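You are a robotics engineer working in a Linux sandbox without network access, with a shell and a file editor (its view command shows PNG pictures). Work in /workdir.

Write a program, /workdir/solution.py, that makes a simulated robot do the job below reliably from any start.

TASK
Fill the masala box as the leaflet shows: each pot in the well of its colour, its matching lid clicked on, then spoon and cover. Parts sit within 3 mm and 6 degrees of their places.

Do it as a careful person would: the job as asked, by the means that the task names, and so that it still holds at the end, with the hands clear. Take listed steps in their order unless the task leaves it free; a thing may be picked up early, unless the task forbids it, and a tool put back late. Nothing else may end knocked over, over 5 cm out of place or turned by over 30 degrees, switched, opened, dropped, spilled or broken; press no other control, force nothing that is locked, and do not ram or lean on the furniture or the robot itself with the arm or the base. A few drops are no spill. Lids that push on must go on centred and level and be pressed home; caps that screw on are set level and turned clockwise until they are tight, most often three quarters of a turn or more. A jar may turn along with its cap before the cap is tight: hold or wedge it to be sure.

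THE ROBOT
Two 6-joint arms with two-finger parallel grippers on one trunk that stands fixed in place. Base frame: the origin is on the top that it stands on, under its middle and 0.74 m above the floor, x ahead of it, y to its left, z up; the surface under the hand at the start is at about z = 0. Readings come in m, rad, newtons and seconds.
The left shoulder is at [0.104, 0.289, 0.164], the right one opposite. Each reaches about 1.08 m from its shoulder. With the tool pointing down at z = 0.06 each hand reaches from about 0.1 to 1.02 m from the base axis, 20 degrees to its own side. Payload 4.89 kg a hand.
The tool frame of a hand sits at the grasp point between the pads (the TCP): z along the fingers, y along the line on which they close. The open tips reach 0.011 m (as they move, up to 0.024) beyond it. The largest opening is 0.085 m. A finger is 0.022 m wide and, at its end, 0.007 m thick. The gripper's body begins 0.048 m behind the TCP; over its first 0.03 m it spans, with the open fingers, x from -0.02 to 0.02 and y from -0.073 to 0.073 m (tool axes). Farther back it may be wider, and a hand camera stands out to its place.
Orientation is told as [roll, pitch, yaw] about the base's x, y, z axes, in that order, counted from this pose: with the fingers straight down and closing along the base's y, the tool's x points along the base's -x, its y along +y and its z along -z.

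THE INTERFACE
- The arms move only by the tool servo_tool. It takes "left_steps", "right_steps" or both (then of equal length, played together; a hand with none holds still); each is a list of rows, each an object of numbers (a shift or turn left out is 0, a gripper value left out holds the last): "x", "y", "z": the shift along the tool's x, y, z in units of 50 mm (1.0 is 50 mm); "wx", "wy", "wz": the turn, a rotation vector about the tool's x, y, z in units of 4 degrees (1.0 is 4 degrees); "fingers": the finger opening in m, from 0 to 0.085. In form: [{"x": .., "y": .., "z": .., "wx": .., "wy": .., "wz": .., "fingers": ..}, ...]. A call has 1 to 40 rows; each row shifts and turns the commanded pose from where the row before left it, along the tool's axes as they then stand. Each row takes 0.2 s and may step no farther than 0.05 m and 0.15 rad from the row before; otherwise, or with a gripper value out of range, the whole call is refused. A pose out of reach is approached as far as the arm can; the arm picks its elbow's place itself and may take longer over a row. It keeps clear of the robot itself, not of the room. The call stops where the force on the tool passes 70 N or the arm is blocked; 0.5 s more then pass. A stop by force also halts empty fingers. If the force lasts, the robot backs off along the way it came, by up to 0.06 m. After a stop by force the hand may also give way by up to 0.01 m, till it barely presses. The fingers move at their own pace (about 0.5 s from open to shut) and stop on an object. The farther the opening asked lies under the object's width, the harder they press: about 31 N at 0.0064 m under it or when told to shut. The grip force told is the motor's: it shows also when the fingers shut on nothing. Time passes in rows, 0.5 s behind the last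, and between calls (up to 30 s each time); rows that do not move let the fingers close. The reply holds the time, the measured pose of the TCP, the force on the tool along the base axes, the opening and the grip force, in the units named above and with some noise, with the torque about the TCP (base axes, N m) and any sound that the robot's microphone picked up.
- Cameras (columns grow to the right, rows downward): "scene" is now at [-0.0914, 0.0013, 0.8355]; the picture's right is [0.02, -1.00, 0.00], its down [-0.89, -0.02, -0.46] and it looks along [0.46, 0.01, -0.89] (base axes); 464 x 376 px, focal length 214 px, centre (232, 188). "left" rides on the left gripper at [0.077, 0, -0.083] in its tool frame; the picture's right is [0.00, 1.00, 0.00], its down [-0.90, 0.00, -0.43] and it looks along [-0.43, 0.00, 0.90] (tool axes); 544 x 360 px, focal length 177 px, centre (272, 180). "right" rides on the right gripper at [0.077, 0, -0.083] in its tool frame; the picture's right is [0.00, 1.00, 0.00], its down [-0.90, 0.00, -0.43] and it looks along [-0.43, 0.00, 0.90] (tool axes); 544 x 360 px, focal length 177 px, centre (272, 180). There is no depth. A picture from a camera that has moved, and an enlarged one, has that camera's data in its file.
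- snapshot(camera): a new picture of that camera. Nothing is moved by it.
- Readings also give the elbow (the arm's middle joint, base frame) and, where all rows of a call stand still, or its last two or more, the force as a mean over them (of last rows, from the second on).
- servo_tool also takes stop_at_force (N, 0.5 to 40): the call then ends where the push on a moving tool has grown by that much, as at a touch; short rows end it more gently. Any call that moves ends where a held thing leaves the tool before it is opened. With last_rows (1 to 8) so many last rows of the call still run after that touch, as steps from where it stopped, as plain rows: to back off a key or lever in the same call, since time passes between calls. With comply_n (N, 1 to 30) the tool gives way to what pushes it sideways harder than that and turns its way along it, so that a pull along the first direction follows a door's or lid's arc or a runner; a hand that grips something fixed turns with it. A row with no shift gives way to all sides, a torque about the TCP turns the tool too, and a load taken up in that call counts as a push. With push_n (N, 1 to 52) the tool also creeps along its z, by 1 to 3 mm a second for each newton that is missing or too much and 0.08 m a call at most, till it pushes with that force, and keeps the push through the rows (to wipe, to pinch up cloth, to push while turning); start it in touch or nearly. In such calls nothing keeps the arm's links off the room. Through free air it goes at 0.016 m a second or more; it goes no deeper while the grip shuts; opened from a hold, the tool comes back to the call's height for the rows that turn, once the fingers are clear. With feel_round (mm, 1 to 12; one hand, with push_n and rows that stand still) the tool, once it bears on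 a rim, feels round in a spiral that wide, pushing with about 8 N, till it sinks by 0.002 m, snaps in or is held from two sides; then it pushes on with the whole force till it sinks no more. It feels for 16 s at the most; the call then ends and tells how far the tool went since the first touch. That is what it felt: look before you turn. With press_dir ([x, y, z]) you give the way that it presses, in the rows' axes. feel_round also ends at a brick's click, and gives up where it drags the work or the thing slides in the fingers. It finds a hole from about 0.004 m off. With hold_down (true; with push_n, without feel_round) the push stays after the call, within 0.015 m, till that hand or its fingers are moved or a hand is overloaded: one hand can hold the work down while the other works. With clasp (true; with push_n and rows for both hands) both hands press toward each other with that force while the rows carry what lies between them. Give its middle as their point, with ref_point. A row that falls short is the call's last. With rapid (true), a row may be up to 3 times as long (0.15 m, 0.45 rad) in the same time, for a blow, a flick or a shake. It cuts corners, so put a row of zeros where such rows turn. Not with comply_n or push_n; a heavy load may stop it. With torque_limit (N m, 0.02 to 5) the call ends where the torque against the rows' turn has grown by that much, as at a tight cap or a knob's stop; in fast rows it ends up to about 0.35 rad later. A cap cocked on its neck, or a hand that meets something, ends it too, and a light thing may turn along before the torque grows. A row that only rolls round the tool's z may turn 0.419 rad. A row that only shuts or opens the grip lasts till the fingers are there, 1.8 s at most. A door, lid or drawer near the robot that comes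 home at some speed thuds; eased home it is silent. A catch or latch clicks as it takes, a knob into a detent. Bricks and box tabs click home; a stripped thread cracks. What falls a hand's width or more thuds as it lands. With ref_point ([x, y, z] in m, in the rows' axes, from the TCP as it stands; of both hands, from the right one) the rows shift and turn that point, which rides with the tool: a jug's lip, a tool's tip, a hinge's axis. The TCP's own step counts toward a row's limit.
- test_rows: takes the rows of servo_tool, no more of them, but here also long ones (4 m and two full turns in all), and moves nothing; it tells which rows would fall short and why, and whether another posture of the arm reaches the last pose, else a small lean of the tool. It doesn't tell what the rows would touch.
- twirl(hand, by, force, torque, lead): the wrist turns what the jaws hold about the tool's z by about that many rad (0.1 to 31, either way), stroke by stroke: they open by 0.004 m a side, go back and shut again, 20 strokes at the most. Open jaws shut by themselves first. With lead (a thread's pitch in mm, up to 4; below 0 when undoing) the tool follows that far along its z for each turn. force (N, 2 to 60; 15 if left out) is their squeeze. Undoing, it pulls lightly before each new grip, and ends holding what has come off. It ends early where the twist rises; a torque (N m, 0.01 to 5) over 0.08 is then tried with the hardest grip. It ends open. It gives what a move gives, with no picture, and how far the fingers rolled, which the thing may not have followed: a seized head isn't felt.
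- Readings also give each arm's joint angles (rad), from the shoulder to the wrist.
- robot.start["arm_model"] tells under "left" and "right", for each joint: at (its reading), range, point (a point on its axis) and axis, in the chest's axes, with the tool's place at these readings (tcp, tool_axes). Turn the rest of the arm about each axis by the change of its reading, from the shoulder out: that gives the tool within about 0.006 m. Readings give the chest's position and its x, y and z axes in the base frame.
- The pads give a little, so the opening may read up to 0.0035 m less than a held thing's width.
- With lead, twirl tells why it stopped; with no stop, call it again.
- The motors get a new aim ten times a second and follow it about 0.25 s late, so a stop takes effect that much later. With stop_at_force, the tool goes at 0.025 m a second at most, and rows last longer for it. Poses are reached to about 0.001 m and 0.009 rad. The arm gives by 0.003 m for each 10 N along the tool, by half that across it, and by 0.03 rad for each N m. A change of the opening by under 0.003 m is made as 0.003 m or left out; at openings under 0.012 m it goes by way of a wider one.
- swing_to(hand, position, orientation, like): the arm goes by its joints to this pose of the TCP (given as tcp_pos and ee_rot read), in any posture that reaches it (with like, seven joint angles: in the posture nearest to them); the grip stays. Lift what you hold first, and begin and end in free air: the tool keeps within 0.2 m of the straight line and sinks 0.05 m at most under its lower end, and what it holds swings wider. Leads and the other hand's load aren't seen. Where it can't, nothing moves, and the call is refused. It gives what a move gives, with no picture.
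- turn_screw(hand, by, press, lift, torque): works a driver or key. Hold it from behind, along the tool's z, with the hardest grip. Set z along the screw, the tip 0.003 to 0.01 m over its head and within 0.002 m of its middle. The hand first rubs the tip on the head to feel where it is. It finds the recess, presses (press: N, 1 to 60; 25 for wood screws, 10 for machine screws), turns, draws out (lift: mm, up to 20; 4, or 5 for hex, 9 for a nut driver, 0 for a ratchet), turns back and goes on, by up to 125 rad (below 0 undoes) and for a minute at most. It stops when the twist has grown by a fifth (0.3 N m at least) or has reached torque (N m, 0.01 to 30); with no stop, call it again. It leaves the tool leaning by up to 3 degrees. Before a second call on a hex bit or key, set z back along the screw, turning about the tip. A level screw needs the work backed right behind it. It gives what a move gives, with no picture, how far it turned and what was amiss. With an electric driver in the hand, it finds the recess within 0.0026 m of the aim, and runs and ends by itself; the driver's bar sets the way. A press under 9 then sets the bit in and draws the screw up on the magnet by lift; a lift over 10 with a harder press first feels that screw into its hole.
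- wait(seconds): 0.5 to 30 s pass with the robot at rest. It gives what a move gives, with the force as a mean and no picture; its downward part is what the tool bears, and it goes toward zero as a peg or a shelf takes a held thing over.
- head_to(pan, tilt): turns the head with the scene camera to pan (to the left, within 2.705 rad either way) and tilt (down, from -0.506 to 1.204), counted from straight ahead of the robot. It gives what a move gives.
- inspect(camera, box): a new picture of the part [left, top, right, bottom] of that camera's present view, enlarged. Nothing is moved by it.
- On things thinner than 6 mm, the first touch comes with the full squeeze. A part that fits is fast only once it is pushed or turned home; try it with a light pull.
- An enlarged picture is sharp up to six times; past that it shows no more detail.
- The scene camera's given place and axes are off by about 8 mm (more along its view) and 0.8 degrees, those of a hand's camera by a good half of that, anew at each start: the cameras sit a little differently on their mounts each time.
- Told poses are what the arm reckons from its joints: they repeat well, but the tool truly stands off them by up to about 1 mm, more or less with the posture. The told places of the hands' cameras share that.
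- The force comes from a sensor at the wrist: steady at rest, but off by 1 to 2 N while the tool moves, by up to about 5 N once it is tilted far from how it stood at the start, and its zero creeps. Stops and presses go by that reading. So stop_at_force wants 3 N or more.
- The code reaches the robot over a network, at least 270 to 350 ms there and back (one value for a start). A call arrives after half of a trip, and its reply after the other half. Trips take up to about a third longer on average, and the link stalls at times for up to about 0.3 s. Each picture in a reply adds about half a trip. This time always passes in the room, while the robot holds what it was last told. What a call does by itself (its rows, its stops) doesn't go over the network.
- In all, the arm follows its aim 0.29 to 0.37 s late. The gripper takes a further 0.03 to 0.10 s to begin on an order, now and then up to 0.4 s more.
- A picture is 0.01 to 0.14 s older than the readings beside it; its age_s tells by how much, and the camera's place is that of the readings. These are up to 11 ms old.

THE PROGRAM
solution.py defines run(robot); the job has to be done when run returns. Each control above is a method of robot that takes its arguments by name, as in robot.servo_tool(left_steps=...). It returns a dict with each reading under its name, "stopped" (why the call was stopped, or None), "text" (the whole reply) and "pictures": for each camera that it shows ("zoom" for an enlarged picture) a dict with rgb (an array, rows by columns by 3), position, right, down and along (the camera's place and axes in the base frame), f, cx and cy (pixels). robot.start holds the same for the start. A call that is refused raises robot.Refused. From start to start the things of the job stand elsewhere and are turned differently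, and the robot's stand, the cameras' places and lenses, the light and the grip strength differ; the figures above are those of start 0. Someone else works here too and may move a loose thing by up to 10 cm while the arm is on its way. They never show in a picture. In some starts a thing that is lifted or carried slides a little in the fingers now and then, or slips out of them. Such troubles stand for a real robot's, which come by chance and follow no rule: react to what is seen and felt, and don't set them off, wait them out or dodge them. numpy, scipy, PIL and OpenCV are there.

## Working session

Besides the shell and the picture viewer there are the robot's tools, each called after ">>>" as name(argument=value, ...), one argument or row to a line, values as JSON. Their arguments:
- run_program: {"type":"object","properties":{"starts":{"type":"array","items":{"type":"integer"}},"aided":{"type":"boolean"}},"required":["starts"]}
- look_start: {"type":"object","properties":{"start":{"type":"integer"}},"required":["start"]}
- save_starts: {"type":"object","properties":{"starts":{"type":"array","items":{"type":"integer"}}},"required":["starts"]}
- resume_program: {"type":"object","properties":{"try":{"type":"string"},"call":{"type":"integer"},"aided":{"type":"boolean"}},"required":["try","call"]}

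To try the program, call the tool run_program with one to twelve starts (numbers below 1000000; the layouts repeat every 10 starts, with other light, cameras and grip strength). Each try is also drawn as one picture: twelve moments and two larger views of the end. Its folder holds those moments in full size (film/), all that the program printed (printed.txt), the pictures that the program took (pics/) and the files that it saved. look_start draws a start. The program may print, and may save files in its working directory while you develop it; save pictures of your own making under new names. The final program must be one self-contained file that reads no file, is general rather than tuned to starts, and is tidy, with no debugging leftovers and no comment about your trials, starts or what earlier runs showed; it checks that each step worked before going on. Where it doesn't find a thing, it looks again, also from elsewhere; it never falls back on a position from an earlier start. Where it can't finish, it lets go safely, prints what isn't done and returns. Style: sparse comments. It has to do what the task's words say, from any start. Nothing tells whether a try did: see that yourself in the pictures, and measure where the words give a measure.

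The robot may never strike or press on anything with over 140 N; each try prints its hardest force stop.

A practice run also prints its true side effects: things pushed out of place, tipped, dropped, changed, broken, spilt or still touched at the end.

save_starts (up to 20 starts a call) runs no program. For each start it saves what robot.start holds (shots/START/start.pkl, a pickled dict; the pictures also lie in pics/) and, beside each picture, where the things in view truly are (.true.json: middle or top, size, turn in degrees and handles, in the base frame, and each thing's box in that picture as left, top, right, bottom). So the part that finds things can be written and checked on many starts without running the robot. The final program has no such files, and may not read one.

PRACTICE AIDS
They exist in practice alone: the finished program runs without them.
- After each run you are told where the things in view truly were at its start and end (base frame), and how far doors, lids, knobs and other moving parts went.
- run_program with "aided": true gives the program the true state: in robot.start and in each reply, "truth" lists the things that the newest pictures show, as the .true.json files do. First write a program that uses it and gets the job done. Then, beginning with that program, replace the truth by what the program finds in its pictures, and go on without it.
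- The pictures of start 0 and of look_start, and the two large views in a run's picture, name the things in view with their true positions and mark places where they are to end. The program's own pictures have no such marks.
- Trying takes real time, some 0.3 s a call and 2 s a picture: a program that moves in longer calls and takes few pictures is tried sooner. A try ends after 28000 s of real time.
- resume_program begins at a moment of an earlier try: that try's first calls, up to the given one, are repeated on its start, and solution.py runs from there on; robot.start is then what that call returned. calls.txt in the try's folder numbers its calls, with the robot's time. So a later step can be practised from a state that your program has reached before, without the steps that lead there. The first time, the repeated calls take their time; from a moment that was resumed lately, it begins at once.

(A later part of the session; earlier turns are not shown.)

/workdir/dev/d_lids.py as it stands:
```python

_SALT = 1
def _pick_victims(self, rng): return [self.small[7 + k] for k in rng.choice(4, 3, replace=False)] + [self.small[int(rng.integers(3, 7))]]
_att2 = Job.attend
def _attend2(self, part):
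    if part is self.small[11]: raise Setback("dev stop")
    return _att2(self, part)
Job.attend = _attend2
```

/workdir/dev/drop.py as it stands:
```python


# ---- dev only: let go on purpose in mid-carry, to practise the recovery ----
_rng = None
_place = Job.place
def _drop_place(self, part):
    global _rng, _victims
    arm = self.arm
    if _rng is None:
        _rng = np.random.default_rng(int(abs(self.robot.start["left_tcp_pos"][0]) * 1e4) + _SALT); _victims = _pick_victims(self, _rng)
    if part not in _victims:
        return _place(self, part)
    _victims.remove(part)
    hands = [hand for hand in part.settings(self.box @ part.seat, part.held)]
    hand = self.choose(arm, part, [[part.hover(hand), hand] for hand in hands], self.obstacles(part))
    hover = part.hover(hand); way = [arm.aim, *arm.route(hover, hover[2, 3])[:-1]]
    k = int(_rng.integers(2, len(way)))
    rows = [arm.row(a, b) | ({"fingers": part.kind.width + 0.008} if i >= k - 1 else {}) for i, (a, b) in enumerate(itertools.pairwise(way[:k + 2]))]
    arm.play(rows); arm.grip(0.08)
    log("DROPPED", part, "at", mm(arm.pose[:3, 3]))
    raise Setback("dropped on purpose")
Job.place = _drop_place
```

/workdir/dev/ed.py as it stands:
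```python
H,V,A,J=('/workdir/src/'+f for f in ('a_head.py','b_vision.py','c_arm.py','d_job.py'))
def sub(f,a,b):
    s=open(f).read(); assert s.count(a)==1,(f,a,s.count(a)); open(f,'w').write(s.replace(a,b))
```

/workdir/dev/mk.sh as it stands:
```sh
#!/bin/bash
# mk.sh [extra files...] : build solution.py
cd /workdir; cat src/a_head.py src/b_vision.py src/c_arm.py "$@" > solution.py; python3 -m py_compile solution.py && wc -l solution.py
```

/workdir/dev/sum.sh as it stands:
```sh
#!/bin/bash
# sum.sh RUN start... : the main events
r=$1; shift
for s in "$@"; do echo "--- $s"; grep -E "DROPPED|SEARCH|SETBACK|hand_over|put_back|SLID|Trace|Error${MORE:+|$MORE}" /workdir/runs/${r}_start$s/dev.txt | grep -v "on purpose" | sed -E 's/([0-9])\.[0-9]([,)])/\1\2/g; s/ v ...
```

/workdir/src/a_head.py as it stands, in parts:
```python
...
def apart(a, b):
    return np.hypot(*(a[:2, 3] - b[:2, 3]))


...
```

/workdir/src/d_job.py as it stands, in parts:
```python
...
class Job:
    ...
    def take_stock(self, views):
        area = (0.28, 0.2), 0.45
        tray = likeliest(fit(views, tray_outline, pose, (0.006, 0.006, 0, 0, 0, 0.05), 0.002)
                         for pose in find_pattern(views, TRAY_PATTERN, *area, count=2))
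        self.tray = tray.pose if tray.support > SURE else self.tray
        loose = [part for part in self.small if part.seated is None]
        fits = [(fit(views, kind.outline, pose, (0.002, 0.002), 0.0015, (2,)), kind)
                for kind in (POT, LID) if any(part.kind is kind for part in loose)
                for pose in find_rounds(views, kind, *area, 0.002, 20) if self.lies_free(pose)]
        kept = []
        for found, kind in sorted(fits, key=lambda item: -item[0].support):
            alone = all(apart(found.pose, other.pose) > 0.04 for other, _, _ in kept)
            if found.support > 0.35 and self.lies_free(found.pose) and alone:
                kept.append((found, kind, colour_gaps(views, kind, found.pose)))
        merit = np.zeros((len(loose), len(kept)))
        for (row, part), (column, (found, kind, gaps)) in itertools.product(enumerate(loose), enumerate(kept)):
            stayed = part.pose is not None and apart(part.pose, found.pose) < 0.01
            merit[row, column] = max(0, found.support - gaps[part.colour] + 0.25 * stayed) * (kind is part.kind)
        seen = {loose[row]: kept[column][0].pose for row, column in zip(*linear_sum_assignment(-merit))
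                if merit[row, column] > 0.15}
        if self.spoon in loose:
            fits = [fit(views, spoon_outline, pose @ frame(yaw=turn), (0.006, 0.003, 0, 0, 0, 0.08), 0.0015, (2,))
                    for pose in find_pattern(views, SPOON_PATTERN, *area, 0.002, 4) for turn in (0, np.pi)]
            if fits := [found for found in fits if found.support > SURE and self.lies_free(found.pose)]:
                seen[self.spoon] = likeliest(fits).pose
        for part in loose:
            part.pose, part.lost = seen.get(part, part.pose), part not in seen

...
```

```bash
cd /workdir/dev; python3 - <<'E'
from ed import *
sub(J,"""            stayed = part.pose is not None and apart(part.pose, found.pose) < 0.01
            merit[row, column] = max(0, found.support - gaps[part.colour] + 0.25 * stayed) * (kind is part.kind)
""","""            if kind is part.kind:
                stayed = part.pose is not None and apart(part.pose, found.pose) < 0.01
                merit[row, column] = max(0, found.support - gaps[part.colour] + 0.25 * stayed)
""")
E
cd ..; dev/mk.sh src/d_job.py dev/wrap.py dev/drop.py dev/d_lids.py; cat src/a_head.py
```

```text
1630 solution.py
"""Fill a masala box as its leaflet shows: pots, lids, spoon, cover.

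Poses are 4x4 matrices in the base frame. A part's frame lies at the middle of its underside.
A hand's frame lies at the TCP, with z up the tool and x pointing away from the camera.
"""
import contextlib
import copy
import itertools
from collections import namedtuple

import cv2
import numpy as np
from scipy.optimize import least_squares, linear_sum_assignment
from scipy.spatial import KDTree
from scipy.spatial.transform import Rotation

UP = np.array([0.0, 0.0, 1.0])
TOOL_AXES = np.array([-1.0, 1.0, -1.0])

# The wells in the leaflet's order, in the frame of the box.
WELLS = {"yellow": (-0.066, 0.070), "red": (0.0, 0.070), "green": (0.066, 0.070), "brown": (-0.066, 0.004),
         "black": (0.0, 0.004), "white": (0.066, 0.004), "pink": (-0.066, -0.062)}
WELL_RADIUS, BLOCK_HALF, BLOCK_TOP, BOX_HALF, PLINTH_TOP = 0.0238, 0.103, 0.038, 0.113, 0.020
SLOT, SLOT_HALF, RAIL_TOP = (0.035, -0.066), (0.0558, 0.0155), 0.043
BAND = 0.0229, 0.0324
CUP_AT, CUP_RADIUS, BAR_HALF, BAR_HEIGHT = 0.038, 0.012, 0.006, 0.012
COVER_TOP, WINDOW_HALF, KNOB_RADIUS = 0.058, 0.088, 0.015
TRAY_HALF, TRAY_RIM = (0.150, 0.161), 0.012
CARRY = 0.083  # carried things pass at this height
SURE = 0.42  # the least support for an outline that is really there
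STEEP = 0.62  # a part that is held at a greater angle cannot be set into the box
SIDEWAYS = 1.35  # a part that is held at a greater angle can be passed to the other hand
PATIENCE = 9  # setbacks with one part before the job is given up

# Colours as (log brightness, log red/green, log blue/green), counted from the block's wood.
WOOD = (4.85, 0.24, -0.38)
SPICES = {"yellow": (-0.58, 0.09, -1.45), "red": (-0.93, 0.89, -0.01), "green": (-0.74, -0.36, -0.26),
          "brown": (-0.69, 0.12, -0.05), "black": (-1.36, -0.10, 0.32), "white": (0.40, -0.20, 0.34),
          "pink": (-0.09, 0.10, 0.31)}
PAINTS = {"yellow": (-0.08, -0.02, -0.78), "red": (-0.51, 0.89, 0.27), "green": (-0.47, -0.78, -0.19),
          "brown": (-0.68, 0.08, 0.14), "black": (-0.79, -0.20, 0.36), "white": (0.40, -0.20, 0.34),
          "pink": (0.04, 0.24, 0.52)}


class Setback(Exception):
    """A step did not go as it should."""


class NoWay(Setback):
    """The hand has no room or reach for a step."""


# Poses

def twist(delta):
    """The pose(s) for a shift and a rotation vector."""
    delta = np.asarray(delta, float)
    pose = np.tile(np.eye(4), delta.shape[:-1] + (1, 1))
    pose[..., :3, :3] = Rotation.from_rotvec(delta[..., 3:]).as_matrix()
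    pose[..., :3, 3] = delta[..., :3]
    return pose


def frame(position=(0.0, 0.0, 0.0), yaw=0.0, lean=0.0, roll=0.0):
    return twist((*position, 0, 0, yaw)) @ twist((0, 0, 0, roll, lean, 0))


def relative(a, b):
    return np.linalg.inv(a) @ b


def offset(a, b):
    """Shift and rotation vector from pose a to pose b, along a's axes."""
    step = relative(a, b)
    return np.r_[step[:3, 3], Rotation.from_matrix(step[:3, :3]).as_rotvec()]


def shifted(pose, by):
    moved = pose.copy()
    moved[:3, 3] += by
    return moved


def raised(pose, by):
    return shifted(pose, by * UP)


def apply(pose, points):
    return np.asarray(points, float) @ np.swapaxes(pose[..., :3, :3], -1, -2) + pose[..., None, :3, 3]


def heading(pose):
    return np.arctan2(pose[1, 0] - pose[0, 1], pose[0, 0] + pose[1, 1])


def leaning(pose):
    """The lean and roll that `frame` takes."""
    return offset(levelled(pose), pose)[[4, 3]]


def tilt(pose):
    return np.arccos(np.clip(pose[2, 2], -1, 1))


def pitch(pose):
    return np.arctan2(pose[0, 2], pose[2, 2])


def levelled(pose, z=None):
    return frame((*pose[:2, 3], pose[2, 3] if z is None else z), heading(pose))


def apart(a, b):
    return np.hypot(*(a[:2, 3] - b[:2, 3]))


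def wrap(angle):
    return (angle + np.pi) % (2 * np.pi) - np.pi


# Outlines: rows of a point and its tangent, in the part's frame, as seen from the point `eye`.

def ring(radius, z, count=36, centre=(0.0, 0.0), facing=None, eye=None):
    angle = np.arange(count) * 2 * np.pi / count
    out = np.column_stack([np.cos(angle), np.sin(angle), np.zeros(count)])
    curve = np.hstack([(*centre, z) + radius * out, out[:, (1, 0, 2)] * (-1, 1, 0)])
    if facing:
        sight = eye - curve[:, :3]
        curve = curve[facing * ((out * sight).sum(1) / np.linalg.norm(sight, axis=1) - 0.08) > 0]
    return curve


def line(a, b, count):
    a, b = np.array(a, float), np.array(b, float)
    share = (np.arange(count)[:, None] + 0.5) / count
    return np.c_[a + share * (b - a), np.tile((b - a) / np.linalg.norm(b - a), (count, 1))]


def rectangle(half, z, spacing, centre=(0.0, 0.0)):
    corners = [np.r_[centre + np.multiply(half, s), z] for s in ((1, 1), (-1, 1), (-1, -1), (1, -1), (1, 1))]
    return np.vstack([line(a, b, round(np.linalg.norm(b - a) / spacing) + 1) for a, b in itertools.pairwise(corners)])


def flanks(kind, eye):
    """The two lines in which the wall of a pot or lid ends, if it is seen from the side."""
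    distance = np.hypot(*eye[:2])
    if distance < 1.2 * abs(eye[2]) + kind.radius:
        return []
    angles = np.arctan2(eye[1], eye[0]) + np.arccos(kind.radius / distance) * np.array([-1, 1])
    return [line((x, y, 0.002), (x, y, kind.height - 0.001), round(kind.height / 0.003))
            for x, y in kind.radius * np.c_[np.cos(angles), np.sin(angles)]]


def pot_outline(eye):
    if eye[2] > POT.height + 0.015:
        near, far = [(0.0212, POT.height), (POT.radius, 0.0035)], [(0.0228, 0.0463), (0.0212, 0.0402)]
    else:
        near, far = [(POT.radius, POT.height), (0.021, 0)], [(0.0215, 0.0005)] * int(eye[2] < -0.015)
    near += [(POT.radius, z) for z in BAND]
    return np.vstack([ring(radius, z, 48, facing=facing, eye=eye)
                      for facing, rings in ((1, near), (-1, far)) for radius, z in rings] + flanks(POT, eye))


def lid_outline(eye):
    if eye[2] > LID.height + 0.01:
        rings = [(LID.radius, 0.0107, 64, None), (0.025, LID.height, 24, None), (LID.radius, 0, 64, 1)]
    elif eye[2] < -0.01:
        rings = [(LID.radius, 0, 64, None), (0.0235, 0, 40, None), (0.0235, 0.01, 48, -1), (LID.radius, 0.011, 64, 1)]
    else:
        rings = [(LID.radius, z, 64, 1) for z in (0, LID.height)]
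    return np.vstack([ring(radius, z, count, facing=facing, eye=eye) for radius, z, count, facing in rings]
                     + flanks(LID, eye))


def spoon_outline(eye):
    above = eye[2] > 0
    curves = [ring(radius, above * SPOON.height, 24, (CUP_AT, 0)) for radius in (CUP_RADIUS, 0.010)[:1 + above]]
    for y in (-BAR_HALF, BAR_HALF):
        z = 0.001 if (eye[1] / y > 1) == above else BAR_HEIGHT - 0.001
        curves.append(line((0.003 - SPOON.radius, y, z), (CUP_AT - 0.015, y, z), 24))
    z = 0.001 if (eye[0] < -SPOON.radius) == above else BAR_HEIGHT - 0.001
    return np.vstack(curves + [line((-SPOON.radius, -0.004, z), (-SPOON.radius, 0.004, z), 6)])


def cover_outline(eye):
    return np.vstack([rectangle(0.1123, COVER_TOP, 0.009), rectangle(0.1038, COVER_TOP, 0.018),
                      rectangle(WINDOW_HALF, COVER_TOP + 0.001, 0.007), ring(KNOB_RADIUS, 0.0804)])


def tray_outline(eye):
    return rectangle(TRAY_HALF, TRAY_RIM, 0.01)


def box_outline(eye, contents=()):
    rails = [line((SLOT[0] - SLOT_HALF[0], y, RAIL_TOP), (SLOT[0] + SLOT_HALF[0], y, RAIL_TOP), 16)
             for middle in (SLOT[1] - SLOT_HALF[1], SLOT[1] + SLOT_HALF[1])
             for y in [middle + np.sign(middle - eye[1]) * 0.0017]]
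    curve = np.vstack([ring(WELL_RADIUS, BLOCK_TOP, 24, centre) for centre in WELLS.values()]
                      + [rectangle(BLOCK_HALF, BLOCK_TOP, 0.006)] + rails)
    for part in contents:
        centre, top = part.seated[:2, 3], part.seated[2, 3] + part.kind.height - 0.0013
        sight = eye - curve[:, :3]
        run = sight[:, :2] * ((top - curve[:, 2]) / sight[:, 2]).clip(1e-6)[:, None]
        share = (((centre - curve[:, :2]) * run).sum(1) / (run * run).sum(1)).clip(0, 1)
        clear = np.linalg.norm(curve[:, :2] + share[:, None] * run - centre, axis=1) > part.kind.radius + 0.002
        curve = np.vstack([curve[clear], ring(part.kind.radius, top, 16, centre)])
    return curve


# width: between the fingers; hold: the height at which they take the part; depth: how far their tips pass it;
# seat: the part's height in the box; astray: how much higher it may be let go; rim: its height where it just misses;
# turns: the number of headings in which it fits.
Kind = namedtuple("Kind", "name outline radius height width hold depth seat astray rim turns")
POT = Kind("pot", pot_outline, 0.0229, 0.046, 0.046, 0.036, 0.01, PLINTH_TOP, 0.006, BLOCK_TOP, 24)
LID = Kind("lid", lid_outline, 0.0263, 0.012, 0.0526, 0.0065, 0.0045, 0.058, 0.003, 0.066, 24)
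SPOON = Kind("spoon", spoon_outline, 0.05, 0.014, 2 * BAR_HALF, 0.009, 0.0028, BLOCK_TOP, 0.003, RAIL_TOP, 1)
COVER = Kind("cover", cover_outline, 0.16, 0.083, 2 * KNOB_RADIUS, 0.072, 0.008, PLINTH_TOP, 0.004, BLOCK_TOP, 4)


# Solids: clouds of points in the part's frame.

def drum(radius, height, centre=(0.0, 0.0)):
    return np.vstack([ring(radius, z, 16, centre)[:, :3] for z in (0, height)])


def brick(low, high):
    return np.array(list(itertools.product(*zip(low, high))))


def slab(half, z, spacing, centre=(0.0, 0.0)):
    insets = np.arange(0, np.min(half) - 0.001, spacing)
    return np.vstack([rectangle(np.subtract(half, inset), z, spacing, centre)[:, :3] for inset in insets])


def pieces(kind):
    """The convex pieces of a part that block the view."""
    if kind is SPOON:
        return [brick((-kind.radius, -0.008, 0), (CUP_AT, 0.008, 0.014)), drum(0.014, 0.015, (CUP_AT, 0))]
    if kind is COVER:
        side = brick((WINDOW_HALF - 0.002, -BOX_HALF, 0), (BOX_HALF + 0.002, BOX_HALF, COVER_TOP))
        return [apply(frame(yaw=k * np.pi / 2), side) for k in range(4)] + [drum(0.017, 0.025) + COVER_TOP * UP]
    return [drum(kind.radius + 0.002, kind.height + 0.001)]


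def skin(kind):
    """Points all over a part."""
    if kind is SPOON:
        return np.vstack([slab((kind.radius, BAR_HALF), z, 0.004) for z in (0, BAR_HEIGHT)]
                         + [drum(CUP_RADIUS, kind.height, (CUP_AT, 0))])
    if kind is COVER:
        return np.vstack([slab(BOX_HALF, COVER_TOP, 0.008), drum(KNOB_RADIUS, kind.height)])
    wall = [ring(kind.radius, z, 48)[:, :3] for z in np.linspace(0, kind.height, int(kind.height / 0.008) + 1)]
    return np.vstack(wall + [drum(kind.radius - inset, kind.height) for inset in (0.006, 0.012)])


# Patterns: where on a map a thing shows its colour, and where it does not.

def square(x, y, half):
    return (np.abs(x) < np.ravel(half)[0]) & (np.abs(y) < np.ravel(half)[-1])


def box_masks(x, y):
    block = square(x, y, BLOCK_HALF)
    holes = np.any([(np.hypot(x - a, y - b) < WELL_RADIUS) | square(x - a, y - b + 0.031, (0.023, 0.006))
                    for a, b in WELLS.values()], axis=0)
    return block & ~holes, holes | (square(x, y, BLOCK_HALF + 0.01) & ~block)


def spoon_masks(x, y):
    def grown(by):
        return (np.hypot(x - CUP_AT, y) < CUP_RADIUS + by) | square(x + 0.01, y, (0.04 + by, BAR_HALF + by))
    return grown(0) & (np.hypot(x - CUP_AT, y) > 0.008), grown(0.012) & ~grown(0.005)


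def cover_masks(x, y):
    return (square(x, y, BOX_HALF) & ~square(x, y, WINDOW_HALF),
            square(x, y, 0.05) | (square(x, y, BOX_HALF + 0.04) & ~square(x, y, BOX_HALF + 0.02)))


def tray_masks(x, y):
    inside = square(x, y, TRAY_HALF)
    return inside & ~square(x, y, np.subtract(TRAY_HALF, 0.02)), square(x, y, np.add(TRAY_HALF, 0.015)) & ~inside


Pattern = namedtuple("Pattern", "name masks colour height size step period")
BOX_PATTERN = Pattern("box", box_masks, (0, 0, 0), BLOCK_TOP, 0.17, 0.004, 2 * np.pi)
SPOON_PATTERN = Pattern("spoon", spoon_masks, (-0.1, 0, 0.05), BAR_HEIGHT, 0.065, 0.002, 2 * np.pi)
COVER_PATTERN = Pattern("cover", cover_masks, (-0.75, 0.15, 0.08), COVER_TOP, 0.22, 0.004, np.pi / 2)
TRAY_PATTERN = Pattern("tray", tray_masks, (0.25, -0.17, 0.30), TRAY_RIM, 0.25, 0.004, np.pi)
```

```bash
cd /workdir; cat src/b_vision.py
```

```text
# Seeing

def tint(rgb):
    level = np.log(np.asarray(rgb, np.float32) + 8)
    return np.stack([level.mean(-1), level[..., 0] - level[..., 1], level[..., 2] - level[..., 1]], -1)


def tint_gap(a, b):
    return np.linalg.norm((np.asarray(a) - b) * (0.3, 1.0, 0.7), axis=-1)


def sample(image, pixels):
    flat = np.asarray(pixels, np.float32).reshape(-1, pixels.shape[-2], 2)
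    values = cv2.remap(image, flat, None, cv2.INTER_LINEAR, borderMode=cv2.BORDER_REPLICATE)
    return values.reshape(pixels.shape[:-1] + image.shape[2:])


def edge_tensor(rgb, blur):
    level = cv2.GaussianBlur(np.log(rgb.astype(np.float32) + 40), (0, 0), blur) * 300 * blur
    down, right = np.gradient(level, axis=(0, 1))
    return np.dstack([(right * right).sum(2), (right * down).sum(2), (down * down).sum(2)])


def edge_across(tensor, normal):
    x, y = normal[..., 0], normal[..., 1]
    return np.sqrt(np.maximum(x * x * tensor[..., 0] + 2 * x * y * tensor[..., 1] + y * y * tensor[..., 2], 0))


def edge_support(tensor, normal):
    """From 0 to 1: how clearly there is an edge with this normal."""
    across = edge_across(tensor, normal)
    along = np.sqrt(np.maximum(tensor[..., 0] + tensor[..., 2] - across ** 2, 0))
    return np.maximum(across - along, 0) / (across + 8)


class Camera:
    """How a camera truly sits on its mount, and how it shows the block's wood."""

    def __init__(self):
        self.mount, self.wood = np.eye(4), np.array(WOOD)


class View:
    def __init__(self, picture, camera):
        self.camera, self.rgb = camera, np.asarray(picture["rgb"], np.uint8)
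        self.told = frame(picture["position"])
        axes = np.transpose([picture["right"], picture["down"], picture["along"]])
        self.told[:3, :3] = Rotation.from_matrix(axes).as_matrix()
        self.focus, self.centre = picture["f"], np.array([picture["cx"], picture["cy"]]) - 0.5
        self.free = np.pad(np.ones(np.subtract(self.rgb.shape[:2], 8), np.float32), 4)
        self.tensors, self.likenesses = {}, {}

    @property
    def pose(self):
        return self.told @ self.camera.mount

    def local(self, points):
        pose = self.pose
        return (points - pose[:3, 3]) @ pose[:3, :3]

    def eye(self, pose):
        return relative(pose, self.pose)[:3, 3]

    def pixels(self, points):
        seen = self.local(points)
        return np.clip(self.centre + self.focus * seen[..., :2] / np.maximum(seen[..., 2:], 1e-4), -9000, 9000)

    def scale(self, pose):
        """Pixels per metre at a part."""
        return self.focus / max(self.local(pose[:3, 3])[2], 0.05)

    def window(self, points):
        """The box of the picture to enlarge so as to show these points."""
        size = np.array(self.rgb.shape[1::-1])
        pixels = np.clip(self.pixels(points), 0, size)
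        low, high = pixels.min(0), pixels.max(0)
        extent = size * np.clip(((high - low) / size).max(), 1 / 6, 1)
        corner = np.clip((low + high - extent) / 2, 0, size - extent)
        return [int(round(value)) for value in (*corner, *(corner + extent))]

    def without(self, pose, solids):
        """The same view with these convex solids masked."""
        view = copy.copy(self)
        view.free, view.likenesses = self.free.copy(), {}
        for solid in solids:
            points = apply(pose, solid)
            if self.local(points)[:, 2].min() > 0.005:
                cv2.fillConvexPoly(view.free, cv2.convexHull(self.pixels(points).astype(np.int32)), 0)
        return view

    def sees(self, points):
        return sample(self.free, self.pixels(points)) > 0.99

    def tensor(self, blur):
        blur = round(max(blur, 0.8), 1)
        if blur not in self.tensors:
            self.tensors[blur] = edge_tensor(self.rgb, blur)
        return self.tensors[blur]

    def likeness(self, colour):
        if colour not in self.likenesses:
            gap = tint_gap(tint(self.rgb) - self.camera.wood, colour)
            self.likenesses[colour] = (self.free / (1 + (gap / 0.3) ** 4)).astype(np.float32)
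        return self.likenesses[colour]

    def sweep(self, image, points, shifts):
        """The image's values at these points when they are moved by each of these small shifts."""
        moves = self.pixels(points.mean(0) + shifts) - self.pixels(points.mean(0))
        return sample(image, self.pixels(points).astype(np.float32) + moves[:, None].astype(np.float32))

    def plan(self, grid, z, step):
        """The picture as from straight above on the plane z, and where it is to be trusted."""
        points = np.dstack([grid, np.full(grid.shape[:2], z)])
        eye = self.pose[:3, 3]
        blur = max(0.4, 0.4 * step * self.focus / (eye[2] - z))
        steep = np.linalg.norm(grid - eye[:2], axis=2) < 1.4 * (eye[2] - z)
        return sample(cv2.GaussianBlur(self.rgb, (0, 0), blur), self.pixels(points)), self.sees(points) & steep


class Trace:
    """The points of an outline that a view has in sight, with their normals in the picture."""

    def __init__(self, view, outline, pose):
        curve = outline(view.eye(pose))
        curve = curve[view.sees(apply(pose, curve[:, :3]))]
        self.view, self.points, self.scale = view, curve[:, :3], view.scale(pose)
        self.places, self.start = apply(pose, self.points), self.pixels(pose)
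        along = view.pixels(apply(pose, self.points + 1e-4 * curve[:, 3:])) - self.start
        self.normals = along[:, ::-1] * (1, -1) / (np.linalg.norm(along, axis=1, keepdims=True) + 1e-9)

    def pixels(self, pose):
        return self.view.pixels(apply(pose, self.points))

    def score(self, pose, blur):
        return edge_support(sample(self.view.tensor(blur * self.scale), self.pixels(pose)), self.normals).sum(-1)

    def sweep(self, shifts, blur):
        """The rough evidence for the outline when it is moved by each of these shifts."""
        tensor = self.view.sweep(self.view.tensor(blur * self.scale), self.places[::3], shifts)
        return (edge_support(tensor, self.normals[::3].astype(np.float32)) - 0.3).sum(1)

    def match(self, reach):
        """Find the nearest edges. Gives a function that tells by how many pixels a pose misses them."""
        width = max(1.5, reach * self.scale)
        shifts, normals = np.linspace(-width, width, 21), self.normals[:, None]
        tensor = sample(self.view.tensor(width / 6), self.start[:, None] + shifts[:, None] * normals)
        strength = edge_across(tensor, normals)
        peak = (strength * np.exp(-0.5 * (shifts / width) ** 2))[:, 1:-1].argmax(1) + 1
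        near = np.take_along_axis(strength, np.clip(peak[:, None] + np.arange(-2, 3), 0, 20), 1)
        weight = np.maximum(near - 0.7 * near.max(1, keepdims=True), 0) + 1e-9
        found = shifts[peak] + (weight @ np.arange(-2, 3)) / weight.sum(1) * (shifts[1] - shifts[0])
        trust = near[:, 2] ** 2 / (near[:, 2] ** 2 + 15 ** 2) * (np.abs(peak - 10) < 9)
        return lambda pose: trust * (((self.pixels(pose) - self.start) * self.normals).sum(1) - found)


def traces(views, outline, pose):
    return [trace for trace in (Trace(view, outline, pose) for view in views) if len(trace.points) >= 12]


# support: from 0 to 1, how well the pictures show the outline; evidence: its sum over what chance gives.
Fit = namedtuple("Fit", "pose support evidence")


def rate(views, outline, pose):
    seen = traces(views, outline, pose)
    total, count = sum(trace.score(pose, 0.00025) for trace in seen), max(40, sum(len(trace.points) for trace in seen))
    return Fit(pose, total / count, total - 0.3 * count)


def likeliest(fits):
    return max(fits, key=lambda result: result.evidence)


def refine(views, outline, pose, free, reach):
    seen = traces(views, outline, pose)
    if not seen:
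        return pose
    matches, scale = [trace.match(reach) for trace in seen], np.mean([trace.scale for trace in seen])
    pull = 0.1 * scale * np.array([1, 1, 1, 0.03, 0.03, 0.03])[free]

    def misses(values):
        moved = pose @ twist(values @ np.eye(6)[free])
        return np.concatenate([match(moved) for match in matches] + [values * pull])

    best = least_squares(misses, np.zeros(len(free)), loss="cauchy", f_scale=max(0.4, 0.25 * reach * scale),
                         x_scale=1 / pull, max_nfev=12)
    return pose @ twist(best.x @ np.eye(6)[free])


def settle(views, outline, pose, free, reach):
    for value in np.geomspace(reach, 0.0006, 3 if reach < 0.003 else 4):
        pose = refine(views, outline, pose, free, value)
    return rate(views, outline, pose)


def fit(views, outline, pose, spans, step=0.001, loose=()):
    """Search round a pose along its own axes (x, y, z, roll, pitch, yaw), refining the loose axes too."""
    seen = traces(views, outline, pose)
    if not seen:
        return rate(views, outline, pose)
    points = np.vstack([trace.points for trace in seen])
    steps = np.repeat([step, step / np.linalg.norm(points - points.mean(0), axis=1).mean()], 3)
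    counts = np.ceil(np.pad(spans, (0, 6 - len(spans))) / steps).astype(int)
    nodes = np.array(list(itertools.product(*(range(-count, count + 1) for count in counts))))
    middle = points.mean(0) * UP
    poses = pose @ frame(middle) @ twist(nodes * steps) @ frame(-middle)
    scores = np.concatenate([sum(trace.score(some, step / 2) for trace in seen)
                             for some in np.array_split(poses, 1 + len(poses) // 2000)])
    free, results = sorted({*np.flatnonzero(spans), *loose}), []
    while len(results) < 3 and scores.max() >= 0:
        best = scores.argmax()
        scores[np.abs(nodes - nodes[best]).max(1) <= 2] = -1
        results.append(settle(views, outline, poses[best], free, 1.5 * step))
    return likeliest(results)


def track(views, outline, pose, free, *searches):
    """Fit a thing that has most likely stayed where it was; a wider search wins only by a clear lead."""
    best = settle(views, outline, pose, free, 0.0012)
    for spans, step in searches:
        found = fit(views, outline, pose, spans, step, free)
        best = found if found.evidence > best.evidence + 4 else best
    return best


def ground(centre, half, step):
    axis = np.arange(-half, half + step / 2, step)
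    return np.dstack(np.meshgrid(centre[0] + axis, centre[1] + axis))


def peaks(scores, radius, count):
    scores = scores.copy()
    for _ in range(count):
        row, column = np.unravel_index(scores.argmax(), scores.shape)
        yield row, column
        cv2.circle(scores, (int(column), int(row)), int(radius), -1, -1)


def find_pattern(views, pattern, centre, half, floor=0.0, count=1):
    """The likeliest poses of a thing, by the pattern of its colour."""
    grid = ground(centre, half, pattern.step)
    total, weight = np.zeros((2,) + grid.shape[:2], np.float32)
    for view in views:
        image, valid = view.plan(grid, floor + pattern.height, pattern.step)
        total += valid * np.exp(-0.5 * (tint_gap(tint(image) - view.camera.wood, pattern.colour) / 0.13) ** 2)
        weight += valid
    layers = total / np.maximum(weight, 1), np.minimum(weight, 1)
    local = ground((0, 0), pattern.step * round(pattern.size / pattern.step), pattern.step)

    def mean(mask):
        kernel = mask.astype(np.float32) / mask.sum()
        likeness, known = (cv2.filter2D(layer, -1, kernel, borderType=cv2.BORDER_CONSTANT) for layer in layers)
        return likeness / np.maximum(known, 0.7)

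    yaws = np.arange(0, pattern.period, np.radians(5))
    masks = [pattern.masks(*np.moveaxis(local @ frame(yaw=yaw)[:2, :2], 2, 0)) for yaw in yaws]
    maps = np.array([mean(inside) - mean(outside) for inside, outside in masks])
    return [frame((*grid[row, column], floor), yaws[maps[:, row, column].argmax()])
            for row, column in peaks(maps.max(0), 0.4 * pattern.size / pattern.step, count)]


def find_rounds(views, kind, centre, half, floor, count):
    """The likeliest places of pots or lids, by their round edge in all the views."""
    step = 0.0015
    grid = ground(centre, half, step)
    total, weight = np.zeros((2,) + grid.shape[:2], np.float32)
    for view in views:
        image, valid = view.plan(grid, floor + kind.height - 0.0015, step)
        tensor = edge_tensor(image, 1.0)
        edges, share = np.zeros_like(total), np.zeros_like(total)
        for angle in np.arange(12) * np.pi / 12:
            normal = np.array([np.cos(angle), np.sin(angle)], np.float32)
            across = edge_support(tensor, normal) * valid
            for shift in (normal, -normal):
                by = np.round(shift[::-1] * (kind.radius - 0.0005) / step).astype(int)
                edges += np.roll(across, by, (0, 1)) / 24
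                share += np.roll(valid, by, (0, 1)) / 24
        total += edges * (share > 0.7)
        weight += share * (share > 0.7)
    return [frame((*grid[row, column], floor)) for row, column in peaks(total / (weight + 0.25), 0.02 / step, count)]


def tint_at(views, spots, pose):
    """The colour at spots that are given like an outline, with highlights left out."""
    tints = np.zeros((0, 3))
    for view in views:
        points = apply(pose, spots(view.eye(pose))[:, :3])
        if len(points):
            seen = tint(sample(view.rgb, view.pixels(points)))[view.sees(points)]
            tints = np.vstack([tints, seen - view.camera.wood])
    if len(tints) < 6:
        return np.full(3, 9.0)
    return np.median(tints[tints[:, 0] <= np.percentile(tints[:, 0], 70)], axis=0)


def patches(kind, pose):
    """Spots that show a part's colour as it lies, and the colours that they may have."""
    def disc(z):
        return np.vstack([ring(radius, z, 11) for radius in (0.004, 0.009, 0.013)])

    if kind is SPOON:
        return lambda eye: line((-kind.radius, 0, BAR_HALF), (CUP_AT, 0, BAR_HALF), 32), {"": SPOON_PATTERN.colour}
    if kind is LID:
        return lambda eye: disc(kind.height), PAINTS
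    if tilt(pose) < 0.7:
        return lambda eye: disc(0.041), SPICES
    if tilt(pose) > 2.5:
        return lambda eye: disc(0), dict.fromkeys(PAINTS, PAINTS["white"])
    return lambda eye: ring(kind.radius, np.mean(BAND), 64, facing=1, eye=eye), PAINTS


def colour_gaps(views, kind, pose):
    spots, palette = patches(kind, pose)
    seen = tint_at(views, spots, pose)
    return {colour: tint_gap(seen, model) for colour, model in palette.items()}


def attitudes(kind):
    """The ways in which a part may lie, each with its middle over the origin and its lowest point at z = 0."""
    if kind is SPOON:
        turns = [frame(yaw=yaw, lean=lean) @ frame(roll=roll) for yaw in np.arange(32) * np.pi / 16
                 for lean in (-0.4, 0, 0.4) for roll in (0, np.pi)]
    else:
        turns = [frame(yaw=yaw, lean=lean) for lean in np.arange(13) * np.pi / 12
                 for yaw in np.linspace(0, 2 * np.pi, max(1, round(24 * np.sin(lean))), endpoint=False)]
    body = np.vstack(pieces(kind))
    return [shifted(turn, -np.r_[turn[:2, 2] * kind.height / 2, apply(turn, body)[:, 2].min()]) for turn in turns]


def scan(views, kind, colour, centre, half, step=0.004):
    """Rough poses of a part that may lie in any way, best first, from one square of the table after the other."""
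    across = step * np.arange(-5.5, 6)
    shifts = np.array(list(itertools.product(across, across, np.arange(0.002, 0.07, 0.007))))
    results = []
    for spot, way in itertools.product(ground(centre, half, 12 * step).reshape(-1, 2), attitudes(kind)):
        pose = shifted(way, (*spot, 0))
        spots, palette = patches(kind, pose)
        likeness = [view.sweep(view.likeness(palette[colour]), apply(pose, points), shifts) for view in views
                    for points in [spots(view.eye(pose))[::4, :3]] if len(points)]
        likeness = np.hstack(likeness + [0 * shifts[:, :1]]).mean(1)
        likely = np.flatnonzero(likeness > 0.3)
        if len(likely):
            scores = likeness[likely] * sum(trace.sweep(shifts[likely], step / 2) for trace in traces(views, kind.outline, pose))
            results.append((scores.max(), shifted(pose, shifts[likely[scores.argmax()]])))
    return [pose for _, pose in sorted(results, key=lambda item: -item[0])]


def sightings(views, kind, poses, crowd):
    """Fits from the first rough poses, at most `crowd` in a place, each the right way up. The clearest comes first."""
    def clearness(found):
        return found.evidence * abs(found.support - 0.3)

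    flip = frame(kind.height * UP, roll=np.pi)
    guesses = []
    for pose in poses:
        near = [other for other in guesses if np.linalg.norm(apply(pose - other, [kind.height / 2 * UP])) < 0.02]
        if len(guesses) < 40 and len(near) < crowd and all(np.abs(pose - other)[:3, :3].max() > 0.2 for other in near):
            guesses.append(pose)
    free = [0, 1, 2, 3, 4] + [5] * (kind is SPOON)
    fits = [settle(views, kind.outline, pose, free, 0.004) for pose in guesses]
    fits = [max(found, settle(views, kind.outline, found.pose @ flip, free, 0.002), key=clearness) for found in fits]
    return sorted(fits, key=clearness, reverse=True)


def balance(views, box):
    spots = itertools.product((-0.096, -0.033, 0.033, 0.096), (0.085, 0.07, 0.055, 0.02, 0.004, -0.012), [BLOCK_TOP])
    points = np.array(list(spots))
    views[0].camera.wood += tint_at(views, lambda eye: points, box)


def calibrate(views, poses):
    """Find how a hand's camera sits on its mount from the box's pose in each view. Gives the box's true pose."""
    camera = views[0].camera
    prior = np.repeat([100, 50], 3)
    state = np.r_[offset(np.eye(4), camera.mount), poses[0][:2, 3], heading(poses[0])]

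    def unpack(values):
        camera.mount = twist(values[:6])
        return frame((*values[6:8], 0), values[8])

    def misses(values, matches):
        pose = unpack(values)
        return np.concatenate([match(pose) for match in matches] + [values[:6] * prior])

    for reach, soft in ((0.001, 10.0), (0.004, 2.0), (0.003, 1.0), (0.0015, 0.5), (0.0008, 0.4)):
        matches = [Trace(view, box_outline, pose).match(reach) for view, pose in zip(views, poses)]
        state = least_squares(misses, state, loss="soft_l1", f_scale=soft, x_scale=1e-3, args=(matches,)).x
        poses = [unpack(state)] * len(views)
    return poses[0]
```

```bash
cd /workdir; cat src/c_arm.py
```

```text
# Moving

def tip_reach(gap):
    """How far the finger tips stand out beyond the TCP."""
    return np.interp(gap, (0.014, 0.03, 0.046, 0.053, 0.063, 0.085), (0.0242, 0.0234, 0.0216, 0.0204, 0.018, 0.0108))


def finger_blocks(gap):
    """The fingers and the palm as boxes (low and high corner) in the hand's frame."""
    y, z = gap / 2, -tip_reach(gap)
    finger = np.array([[(-0.011, y, z), (0.011, y + 0.0075, z + 0.019)],
                       [(-0.011, y, z + 0.019), (0.011, y + 0.014, z + 0.038)],
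                       [(-0.02, y - 0.002, z + 0.036), (0.02, 0.05 + 0.27 * gap, 0.078)]])
    return np.sort(np.vstack([finger, finger * (1, -1, 1), [[(-0.03, -0.045, 0.055), (0.03, 0.045, 0.08)]]]), axis=1)


def hand_blocks(gaps):
    """The fingers at each of these openings, the wrist and the camera."""
    body = [[(-0.045, -0.045, 0.06), (0.045, 0.045, 0.3)], [(-0.105, -0.045, 0.065), (-0.03, 0.045, 0.13)]]
    return np.vstack([body] + [finger_blocks(gap) for gap in gaps])


def hand_skin(blocks):
    return np.vstack([list(itertools.product(*(np.linspace(a, b, int((b - a) / 0.007) + 2) for a, b in block.T)))
                      for block in blocks])


def clearance(hand, blocks, points):
    """The least distance from the hand's blocks to these points, or to a plane just under the table."""
    floor = hand[2, 3] + (blocks * hand[2, :3]).min(1).sum(1).min() + 0.003
    local = apply(np.linalg.inv(hand), points)
    local = local[(np.abs(local[:, :2]) < 0.12).all(1) & (local[:, 2] > -0.04)]
    outside = np.maximum(blocks[:, :1] - local, local - blocks[:, 1:])
    return (np.linalg.norm(outside.clip(0), axis=2) + outside.max(2).clip(max=0)).min(initial=floor)


class Arm:
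    WRIST, SIDE_STEP, NEAREST, TURN_LIMIT = 0.242, 0.134, 0.255, 2.9
    STEP = np.repeat([0.001, np.radians(0.5)], 3)
    EYE = frame((-0.077, 0, 0.083), np.pi / 2) @ twist((0, 0, 0, np.radians(154.46), 0, 0))

    def __init__(self, robot, side):
        self.robot, self.side, self.sign = robot, side, 1 if side == "left" else -1
        self.foot = np.add(robot.start["chest position"], robot.start["arm_model"][side]["point"][0])[:2]
        self.camera, self.bias, self.heard = Camera(), np.zeros(6), ""
        self.lens = View(robot.start["pictures"][side], self.camera)
        self.note(robot.start)
        depth = (self.lens.told - self.pose @ self.EYE)[2, 3] / self.lens.told[2, 2]
        self.eye = self.EYE @ frame(depth * UP)
        self.sight(self.lens, 1.0)

    def note(self, reply, aim=None):
        """Take the readings. The motors follow their aim in whole steps, so the aim is kept beside the pose."""
        turn = Rotation.from_euler("xyz", reply[self.side + "_ee_rot"]).as_rotvec()
        self.pose = shifted(twist(self.bias) @ twist((0, 0, 0, *turn)), reply[self.side + "_tcp_pos"])
        lead = np.zeros(6) if aim is None else np.clip(offset(self.pose, aim), -self.STEP, self.STEP)
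        self.aim = self.pose @ twist(0.8 * lead)
        self.gap = reply[self.side + "_finger_gap"]
        self.heard += str(reply.get("heard") or "")

    def sight(self, view, weight=0.2):
        """The camera's told place differs a little from the readings; all poses are kept in the camera's terms."""
        pose = view.told @ np.linalg.inv(self.eye)
        change = weight * offset(self.pose, pose)
        self.bias += (change.reshape(2, 3) @ self.pose[:3, :3].T).ravel()
        self.pose, self.aim = pose, self.aim @ twist(change)

    def look(self, points=None):
        """A picture from the hand's camera, enlarged round these points, with the fingers masked."""
        if points is None:
            picture = self.robot.snapshot(camera=self.side)["pictures"][self.side]
        else:
            self.lens.told = self.pose @ self.eye
            picture = self.robot.inspect(camera=self.side, box=self.lens.window(points))["pictures"]["zoom"]
        view = View(picture, self.camera)
        self.sight(view)
        return view.without(self.pose, [brick(low - 0.0007, high + 0.0007) for low, high in finger_blocks(self.gap)])

    @staticmethod
    def row(before, after):
        step = offset(before, after) * np.r_[TOOL_AXES / 0.05, TOOL_AXES / np.radians(4)]
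        return dict(zip(("x", "y", "z", "wx", "wy", "wz"), map(float, step)))

    def play(self, rows, aim=None, **options):
        reply = self.robot.servo_tool(**{self.side + "_steps": rows}, **options)
        self.note(reply, None if reply["stopped"] else aim)
        return reply["stopped"]

    def grip(self, opening):
        self.play([{"fingers": float(opening)}], self.aim)

    def move(self, *poses, step=0.049, fingers=None, **options):
        """Go through these poses in straight lines. Gives the reason if it was stopped."""
        way = [self.aim]
        for pose in poses:
            start, delta = way[-1], offset(way[-1], pose)
            count = int(max(np.linalg.norm(delta[:3]) / step, np.linalg.norm(delta[3:]) / 0.14)) + 1
            way += [start @ twist(delta * share) for share in np.arange(1, count + 1) / count]
        extra = {} if fingers is None else {"fingers": float(fingers)}
        for first in range(0, len(way) - 1, 40):
            some = way[first:first + 41]
            if stopped := self.play([self.row(a, b) | extra for a, b in itertools.pairwise(some)], some[-1], **options):
                return stopped
        return None

    def reach(self, *poses, **options):
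        stopped = self.move(*poses, **options)
        miss = offset(self.pose, poses[-1])
        if stopped or np.linalg.norm(miss[:3]) > 0.006 or np.linalg.norm(miss[3:]) > 0.05:
            raise Setback(f"the {self.side} hand did not arrive ({stopped or 'it fell short'})")

    def trim(self, pose, held):
        """Make up for a motor step by which the held part misses its place."""
        steps = np.round(((pose - self.pose) @ held)[:3, 3] @ self.pose[:3, :3] / self.STEP[:3])
        if steps[:2].any():
            self.move(self.aim @ frame(steps * self.STEP[:3]))

    def holds(self, kind):
        return abs(self.gap - kind.width) < 0.004

    def beyond_shoulder(self, pose, radius):
        """The pose shifted outward till a load of this radius is clear of the arm's own shoulder."""
        out = pose[:2, 3] - self.foot
        return shifted(pose, (*out * max(0, (self.SIDE_STEP + radius) / np.linalg.norm(out) - 1), 0))

    def wrist(self, pose):
        return pose[:2, 3] + self.WRIST * pose[:2, 2] - self.foot

    def plane(self, wrist):
        """The heading at which the last joint is in the middle of its range."""
        return np.arctan2(wrist[1], wrist[0]) + self.sign * np.arcsin(min(1, self.SIDE_STEP / np.linalg.norm(wrist)))

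    def posture(self, pose):
        wrist = self.wrist(pose)
        return np.r_[wrist, pose[2, 3], wrap(heading(pose) - self.plane(wrist)), leaning(pose)]

    def suits(self, pose):
        posture = self.posture(pose)
        return np.linalg.norm(posture[:2]) >= self.NEAREST and abs(posture[3]) < self.TURN_LIMIT

    def route(self, goal, height):
        """A way up to a safe height, round the arm's own foot and down to the goal."""
        ends = [raised(pose, max(0, height - pose[2, 3])) for pose in (self.aim, goal)]
        a, b = map(self.posture, ends)
        nearest = min(0.29, np.linalg.norm(a[:2]), np.linalg.norm(b[:2]))
        count = int(max(np.linalg.norm((b - a)[:3]) / 0.035, np.abs(b - a)[3:].max() / 0.11)) + 1
        way = []
        for values in np.linspace(a, b, count + 1)[1:-1]:
            wrist = values[:2] * max(1, nearest / np.linalg.norm(values[:2]))
            pose = frame((0, 0, 0), self.plane(wrist) + values[3], *values[4:])
            way.append(shifted(pose, (*(wrist - self.wrist(pose)), values[2])))
        return [ends[0], *way, ends[1], goal]

    def travel(self, goal, height=0.12, **options):
        self.reach(*self.route(goal, height), **options)

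    def can_go(self, *poses):
        way = [self.aim, *self.route(poses[0], 0.12)[:-1:3], *poses]
        rows = [self.row(a, b) for a, b in itertools.pairwise(way)]
        return "fall short" not in self.robot.test_rows(**{self.side + "_steps": rows})["text"]
```

>>> run_program(
  starts=[2],
  aided=true,
)

```text
start 2: the program ran to its end; ended at 1100 s after 553 calls; force stops 0; side effects: none; picture: runs/021_start2/film.png
truly, at the start (base frame, m): masala box base middle [0.27, -0.085, 0.022], turned -70.0 degrees; turmeric pot middle [0.409, 0.279, 0.027], turned -90.0 degrees; chilli pot middle [0.338, 0.357, 0.027], turned -90.0 degrees; fenugreek pot middle [0.409, 0.123, 0.027], turned -90.0 degrees; cumin pot middle [0.338, 0.201, 0.027], turned -90.0 degrees; mustard pot middle [0.424, 0.356, 0.027], turned 8.0 degrees; salt pot middle [0.338, 0.279, 0.027], turned -90.0 degrees; rock salt pot middle [0.42, 0.189, 0.027], turned 17.0 degrees; wooden spice spoon middle [0.232, 0.357, 0.011], turned 0.0 degrees; masala box cover middle [0.305, -0.428, 0.042], turned 99.0 degrees; yellow spice lid middle [0.197, 0.201, 0.01], turned 90.0 degrees; red spice lid middle [0.268, 0.123, 0.01], turned 90.0 degrees; green spice lid middle [0.338, 0.123, 0.01], turned 90.0 degrees; brown spice lid middle [0.047, 0.261, 0.006], turned -85.0 degrees; black spice lid middle [0.268, 0.201, 0.01], turned 90.0 degrees; white spice lid middle [0.197, 0.123, 0.01], turned 90.0 degrees
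truly, at the end (base frame, m): masala box base middle [0.27, -0.085, 0.022], turned -70.0 degrees; turmeric pot middle [0.313, 0.001, 0.043], turned -100.0 degrees; chilli pot middle [0.336, -0.061, 0.043], turned -105.0 degrees; fenugreek pot middle [0.36, -0.123, 0.043], turned -145.0 degrees; cumin pot middle [0.252, -0.022, 0.043], turned -99.0 degrees; mustard pot middle [0.275, -0.083, 0.043], turned -12.0 degrees; salt pot middle [0.297, -0.146, 0.043], turned -114.0 degrees; rock salt pot middle [0.19, -0.044, 0.043], turned -173.0 degrees; wooden spice spoon middle [0.232, 0.357, 0.011], turned 0.0 degrees; masala box cover middle [0.305, -0.428, 0.042], turned 99.0 degrees; yellow spice lid middle [0.313, 0.001, 0.063], turned 65.0 degrees; red spice lid middle [0.336, -0.061, 0.063], turned 60.0 degrees; green spice lid middle [0.36, -0.123, 0.063], turned 18.0 degrees; brown spice lid middle [0.252, -0.022, 0.063], turned -38.0 degrees; black spice lid middle [0.258, 0.197, 0.01], turned 92.0 degrees; white spice lid middle [0.197, 0.123, 0.01], turned 90.0 degrees
Stopped: dev stop. Not done: black lid, white lid, pink lid, spoon, cover.
```

```bash
cd /workdir; MORE=SEATED dev/sum.sh 021 2
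```

```text
--- 2
[62 116s] SEATED yellow pot (0,0,0) y-0.0 true (313,1,43) f20 y-100 t0
[78 147s] SEATED red pot (0,0,0) y0.0 true (336,-61,43) f20 y-114 t0
[94 176s] SEATED green pot (-0,0,0) y-0.0 true (359,-122,43) f20 y-145 t0
[110 205s] SEATED brown pot (0,0,-0) y-0.0 true (251,-22,43) f20 y-99 t0
[118 221s] SETBACK the left hand did not arrive (stopped in row 5 (left hand): the held thing left the tool; the commanded pose is now the measured one)
[149 277s] SEARCH 8s black pot (425,358) 0 v140 4 (425,358,25)t0 (425,358,25)t0 true (424,357,27) f4 y13 t0
[166 318s] SEATED black pot (-0,1,0) y0.0 true (275,-83,43) f20 y-12 t0
[182 349s] SEATED white pot (0,-0,0) y-0.0 true (297,-146,43) f20 y-114 t0
[193 368s] DROPPED pink pot at (360,110,130)
[224 420s] SEARCH 28s pink pot (411,159) 0.144 v215 3 (303,231,26)t89 (303,231,26)t89 true (303,231,27) f0 y170 t90
[236 467s] SEARCH 6s pink pot (303,231) 0 v227 2 (303,231,27)t89 (303,230,26)t94 true (303,231,27) f0 y170 t90
[244 487s] == hand_over pink pot
[266 534s] SEATED pink pot (-0,0,0) y-0.0 true (190,-44,43) f20 y-173 t0
[278 558s] DROPPED yellow lid at (304,64,105)
[310 613s] SEARCH 6s yellow lid (267,121) 0 v301 20 (261,126,22)t0 (261,126,22)t0 true (261,125,23) f16 y85 t0
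[326 648s] SEATED yellow lid (1,1,0) y0.0 true (314,1,64) f58 y65 t0
[329 652s] SEATED yellow lid (0,1,0) y-0.0 true (314,1,64) f58 y65 t0
[363 712s] DROPPED red lid at (386,-82,104)
[395 768s] SEARCH 17s red lid (336,-32) 0.144 v386 5 (420,-29,6)t180 (420,-29,5)t180 true (419,-31,6) f0 y116 t180
[407 804s] SEARCH 6s red lid (420,-29) 0 v398 20 (420,-29,6)t180 (420,-29,6)t180 true (419,-31,6) f0 y116 t180
[415 831s] == hand_over red lid
[439 893s] SEATED red lid (0,0,0) y-0.0 true (336,-61,64) f58 y61 t0
[455 925s] DROPPED green lid at (365,23,104)
[487 982s] SEARCH 5s green lid (349,94) 0 v478 16 (348,92,16)t16 (348,92,16)t16 true (348,92,17) f3 y95 t16
[498 1007s] SLID green lid (-1,0,1,-0,0,0) true (408,-145,88) f81 y18 t2
[503 1016s] SEATED green lid (0,0,0) y0.0 true (359,-123,64) f58 y19 t0
[506 1019s] SEATED green lid (0,0,0) y-0.0 true (359,-123,64) f58 y19 t0
[545 1086s] SEATED brown lid (0,1,0) y0.0 true (252,-22,64) f58 y-38 t0
[548 1089s] SEATED brown lid (1,1,0) y0.0 true (252,-22,64) f58 y-38 t0
[552 1099s] SETBACK dev stop
```

```bash
cd /workdir; cat > dev/d_all.py <<'E'

_SALT = 2
def _pick_victims(self, rng): return [self.small[7 + k] for k in rng.choice(7, 2, replace=False)] + [self.spoon, self.cover]
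E
dev/mk.sh src/d_job.py dev/wrap.py dev/drop.py dev/d_all.py
```

```text
1625 solution.py
```

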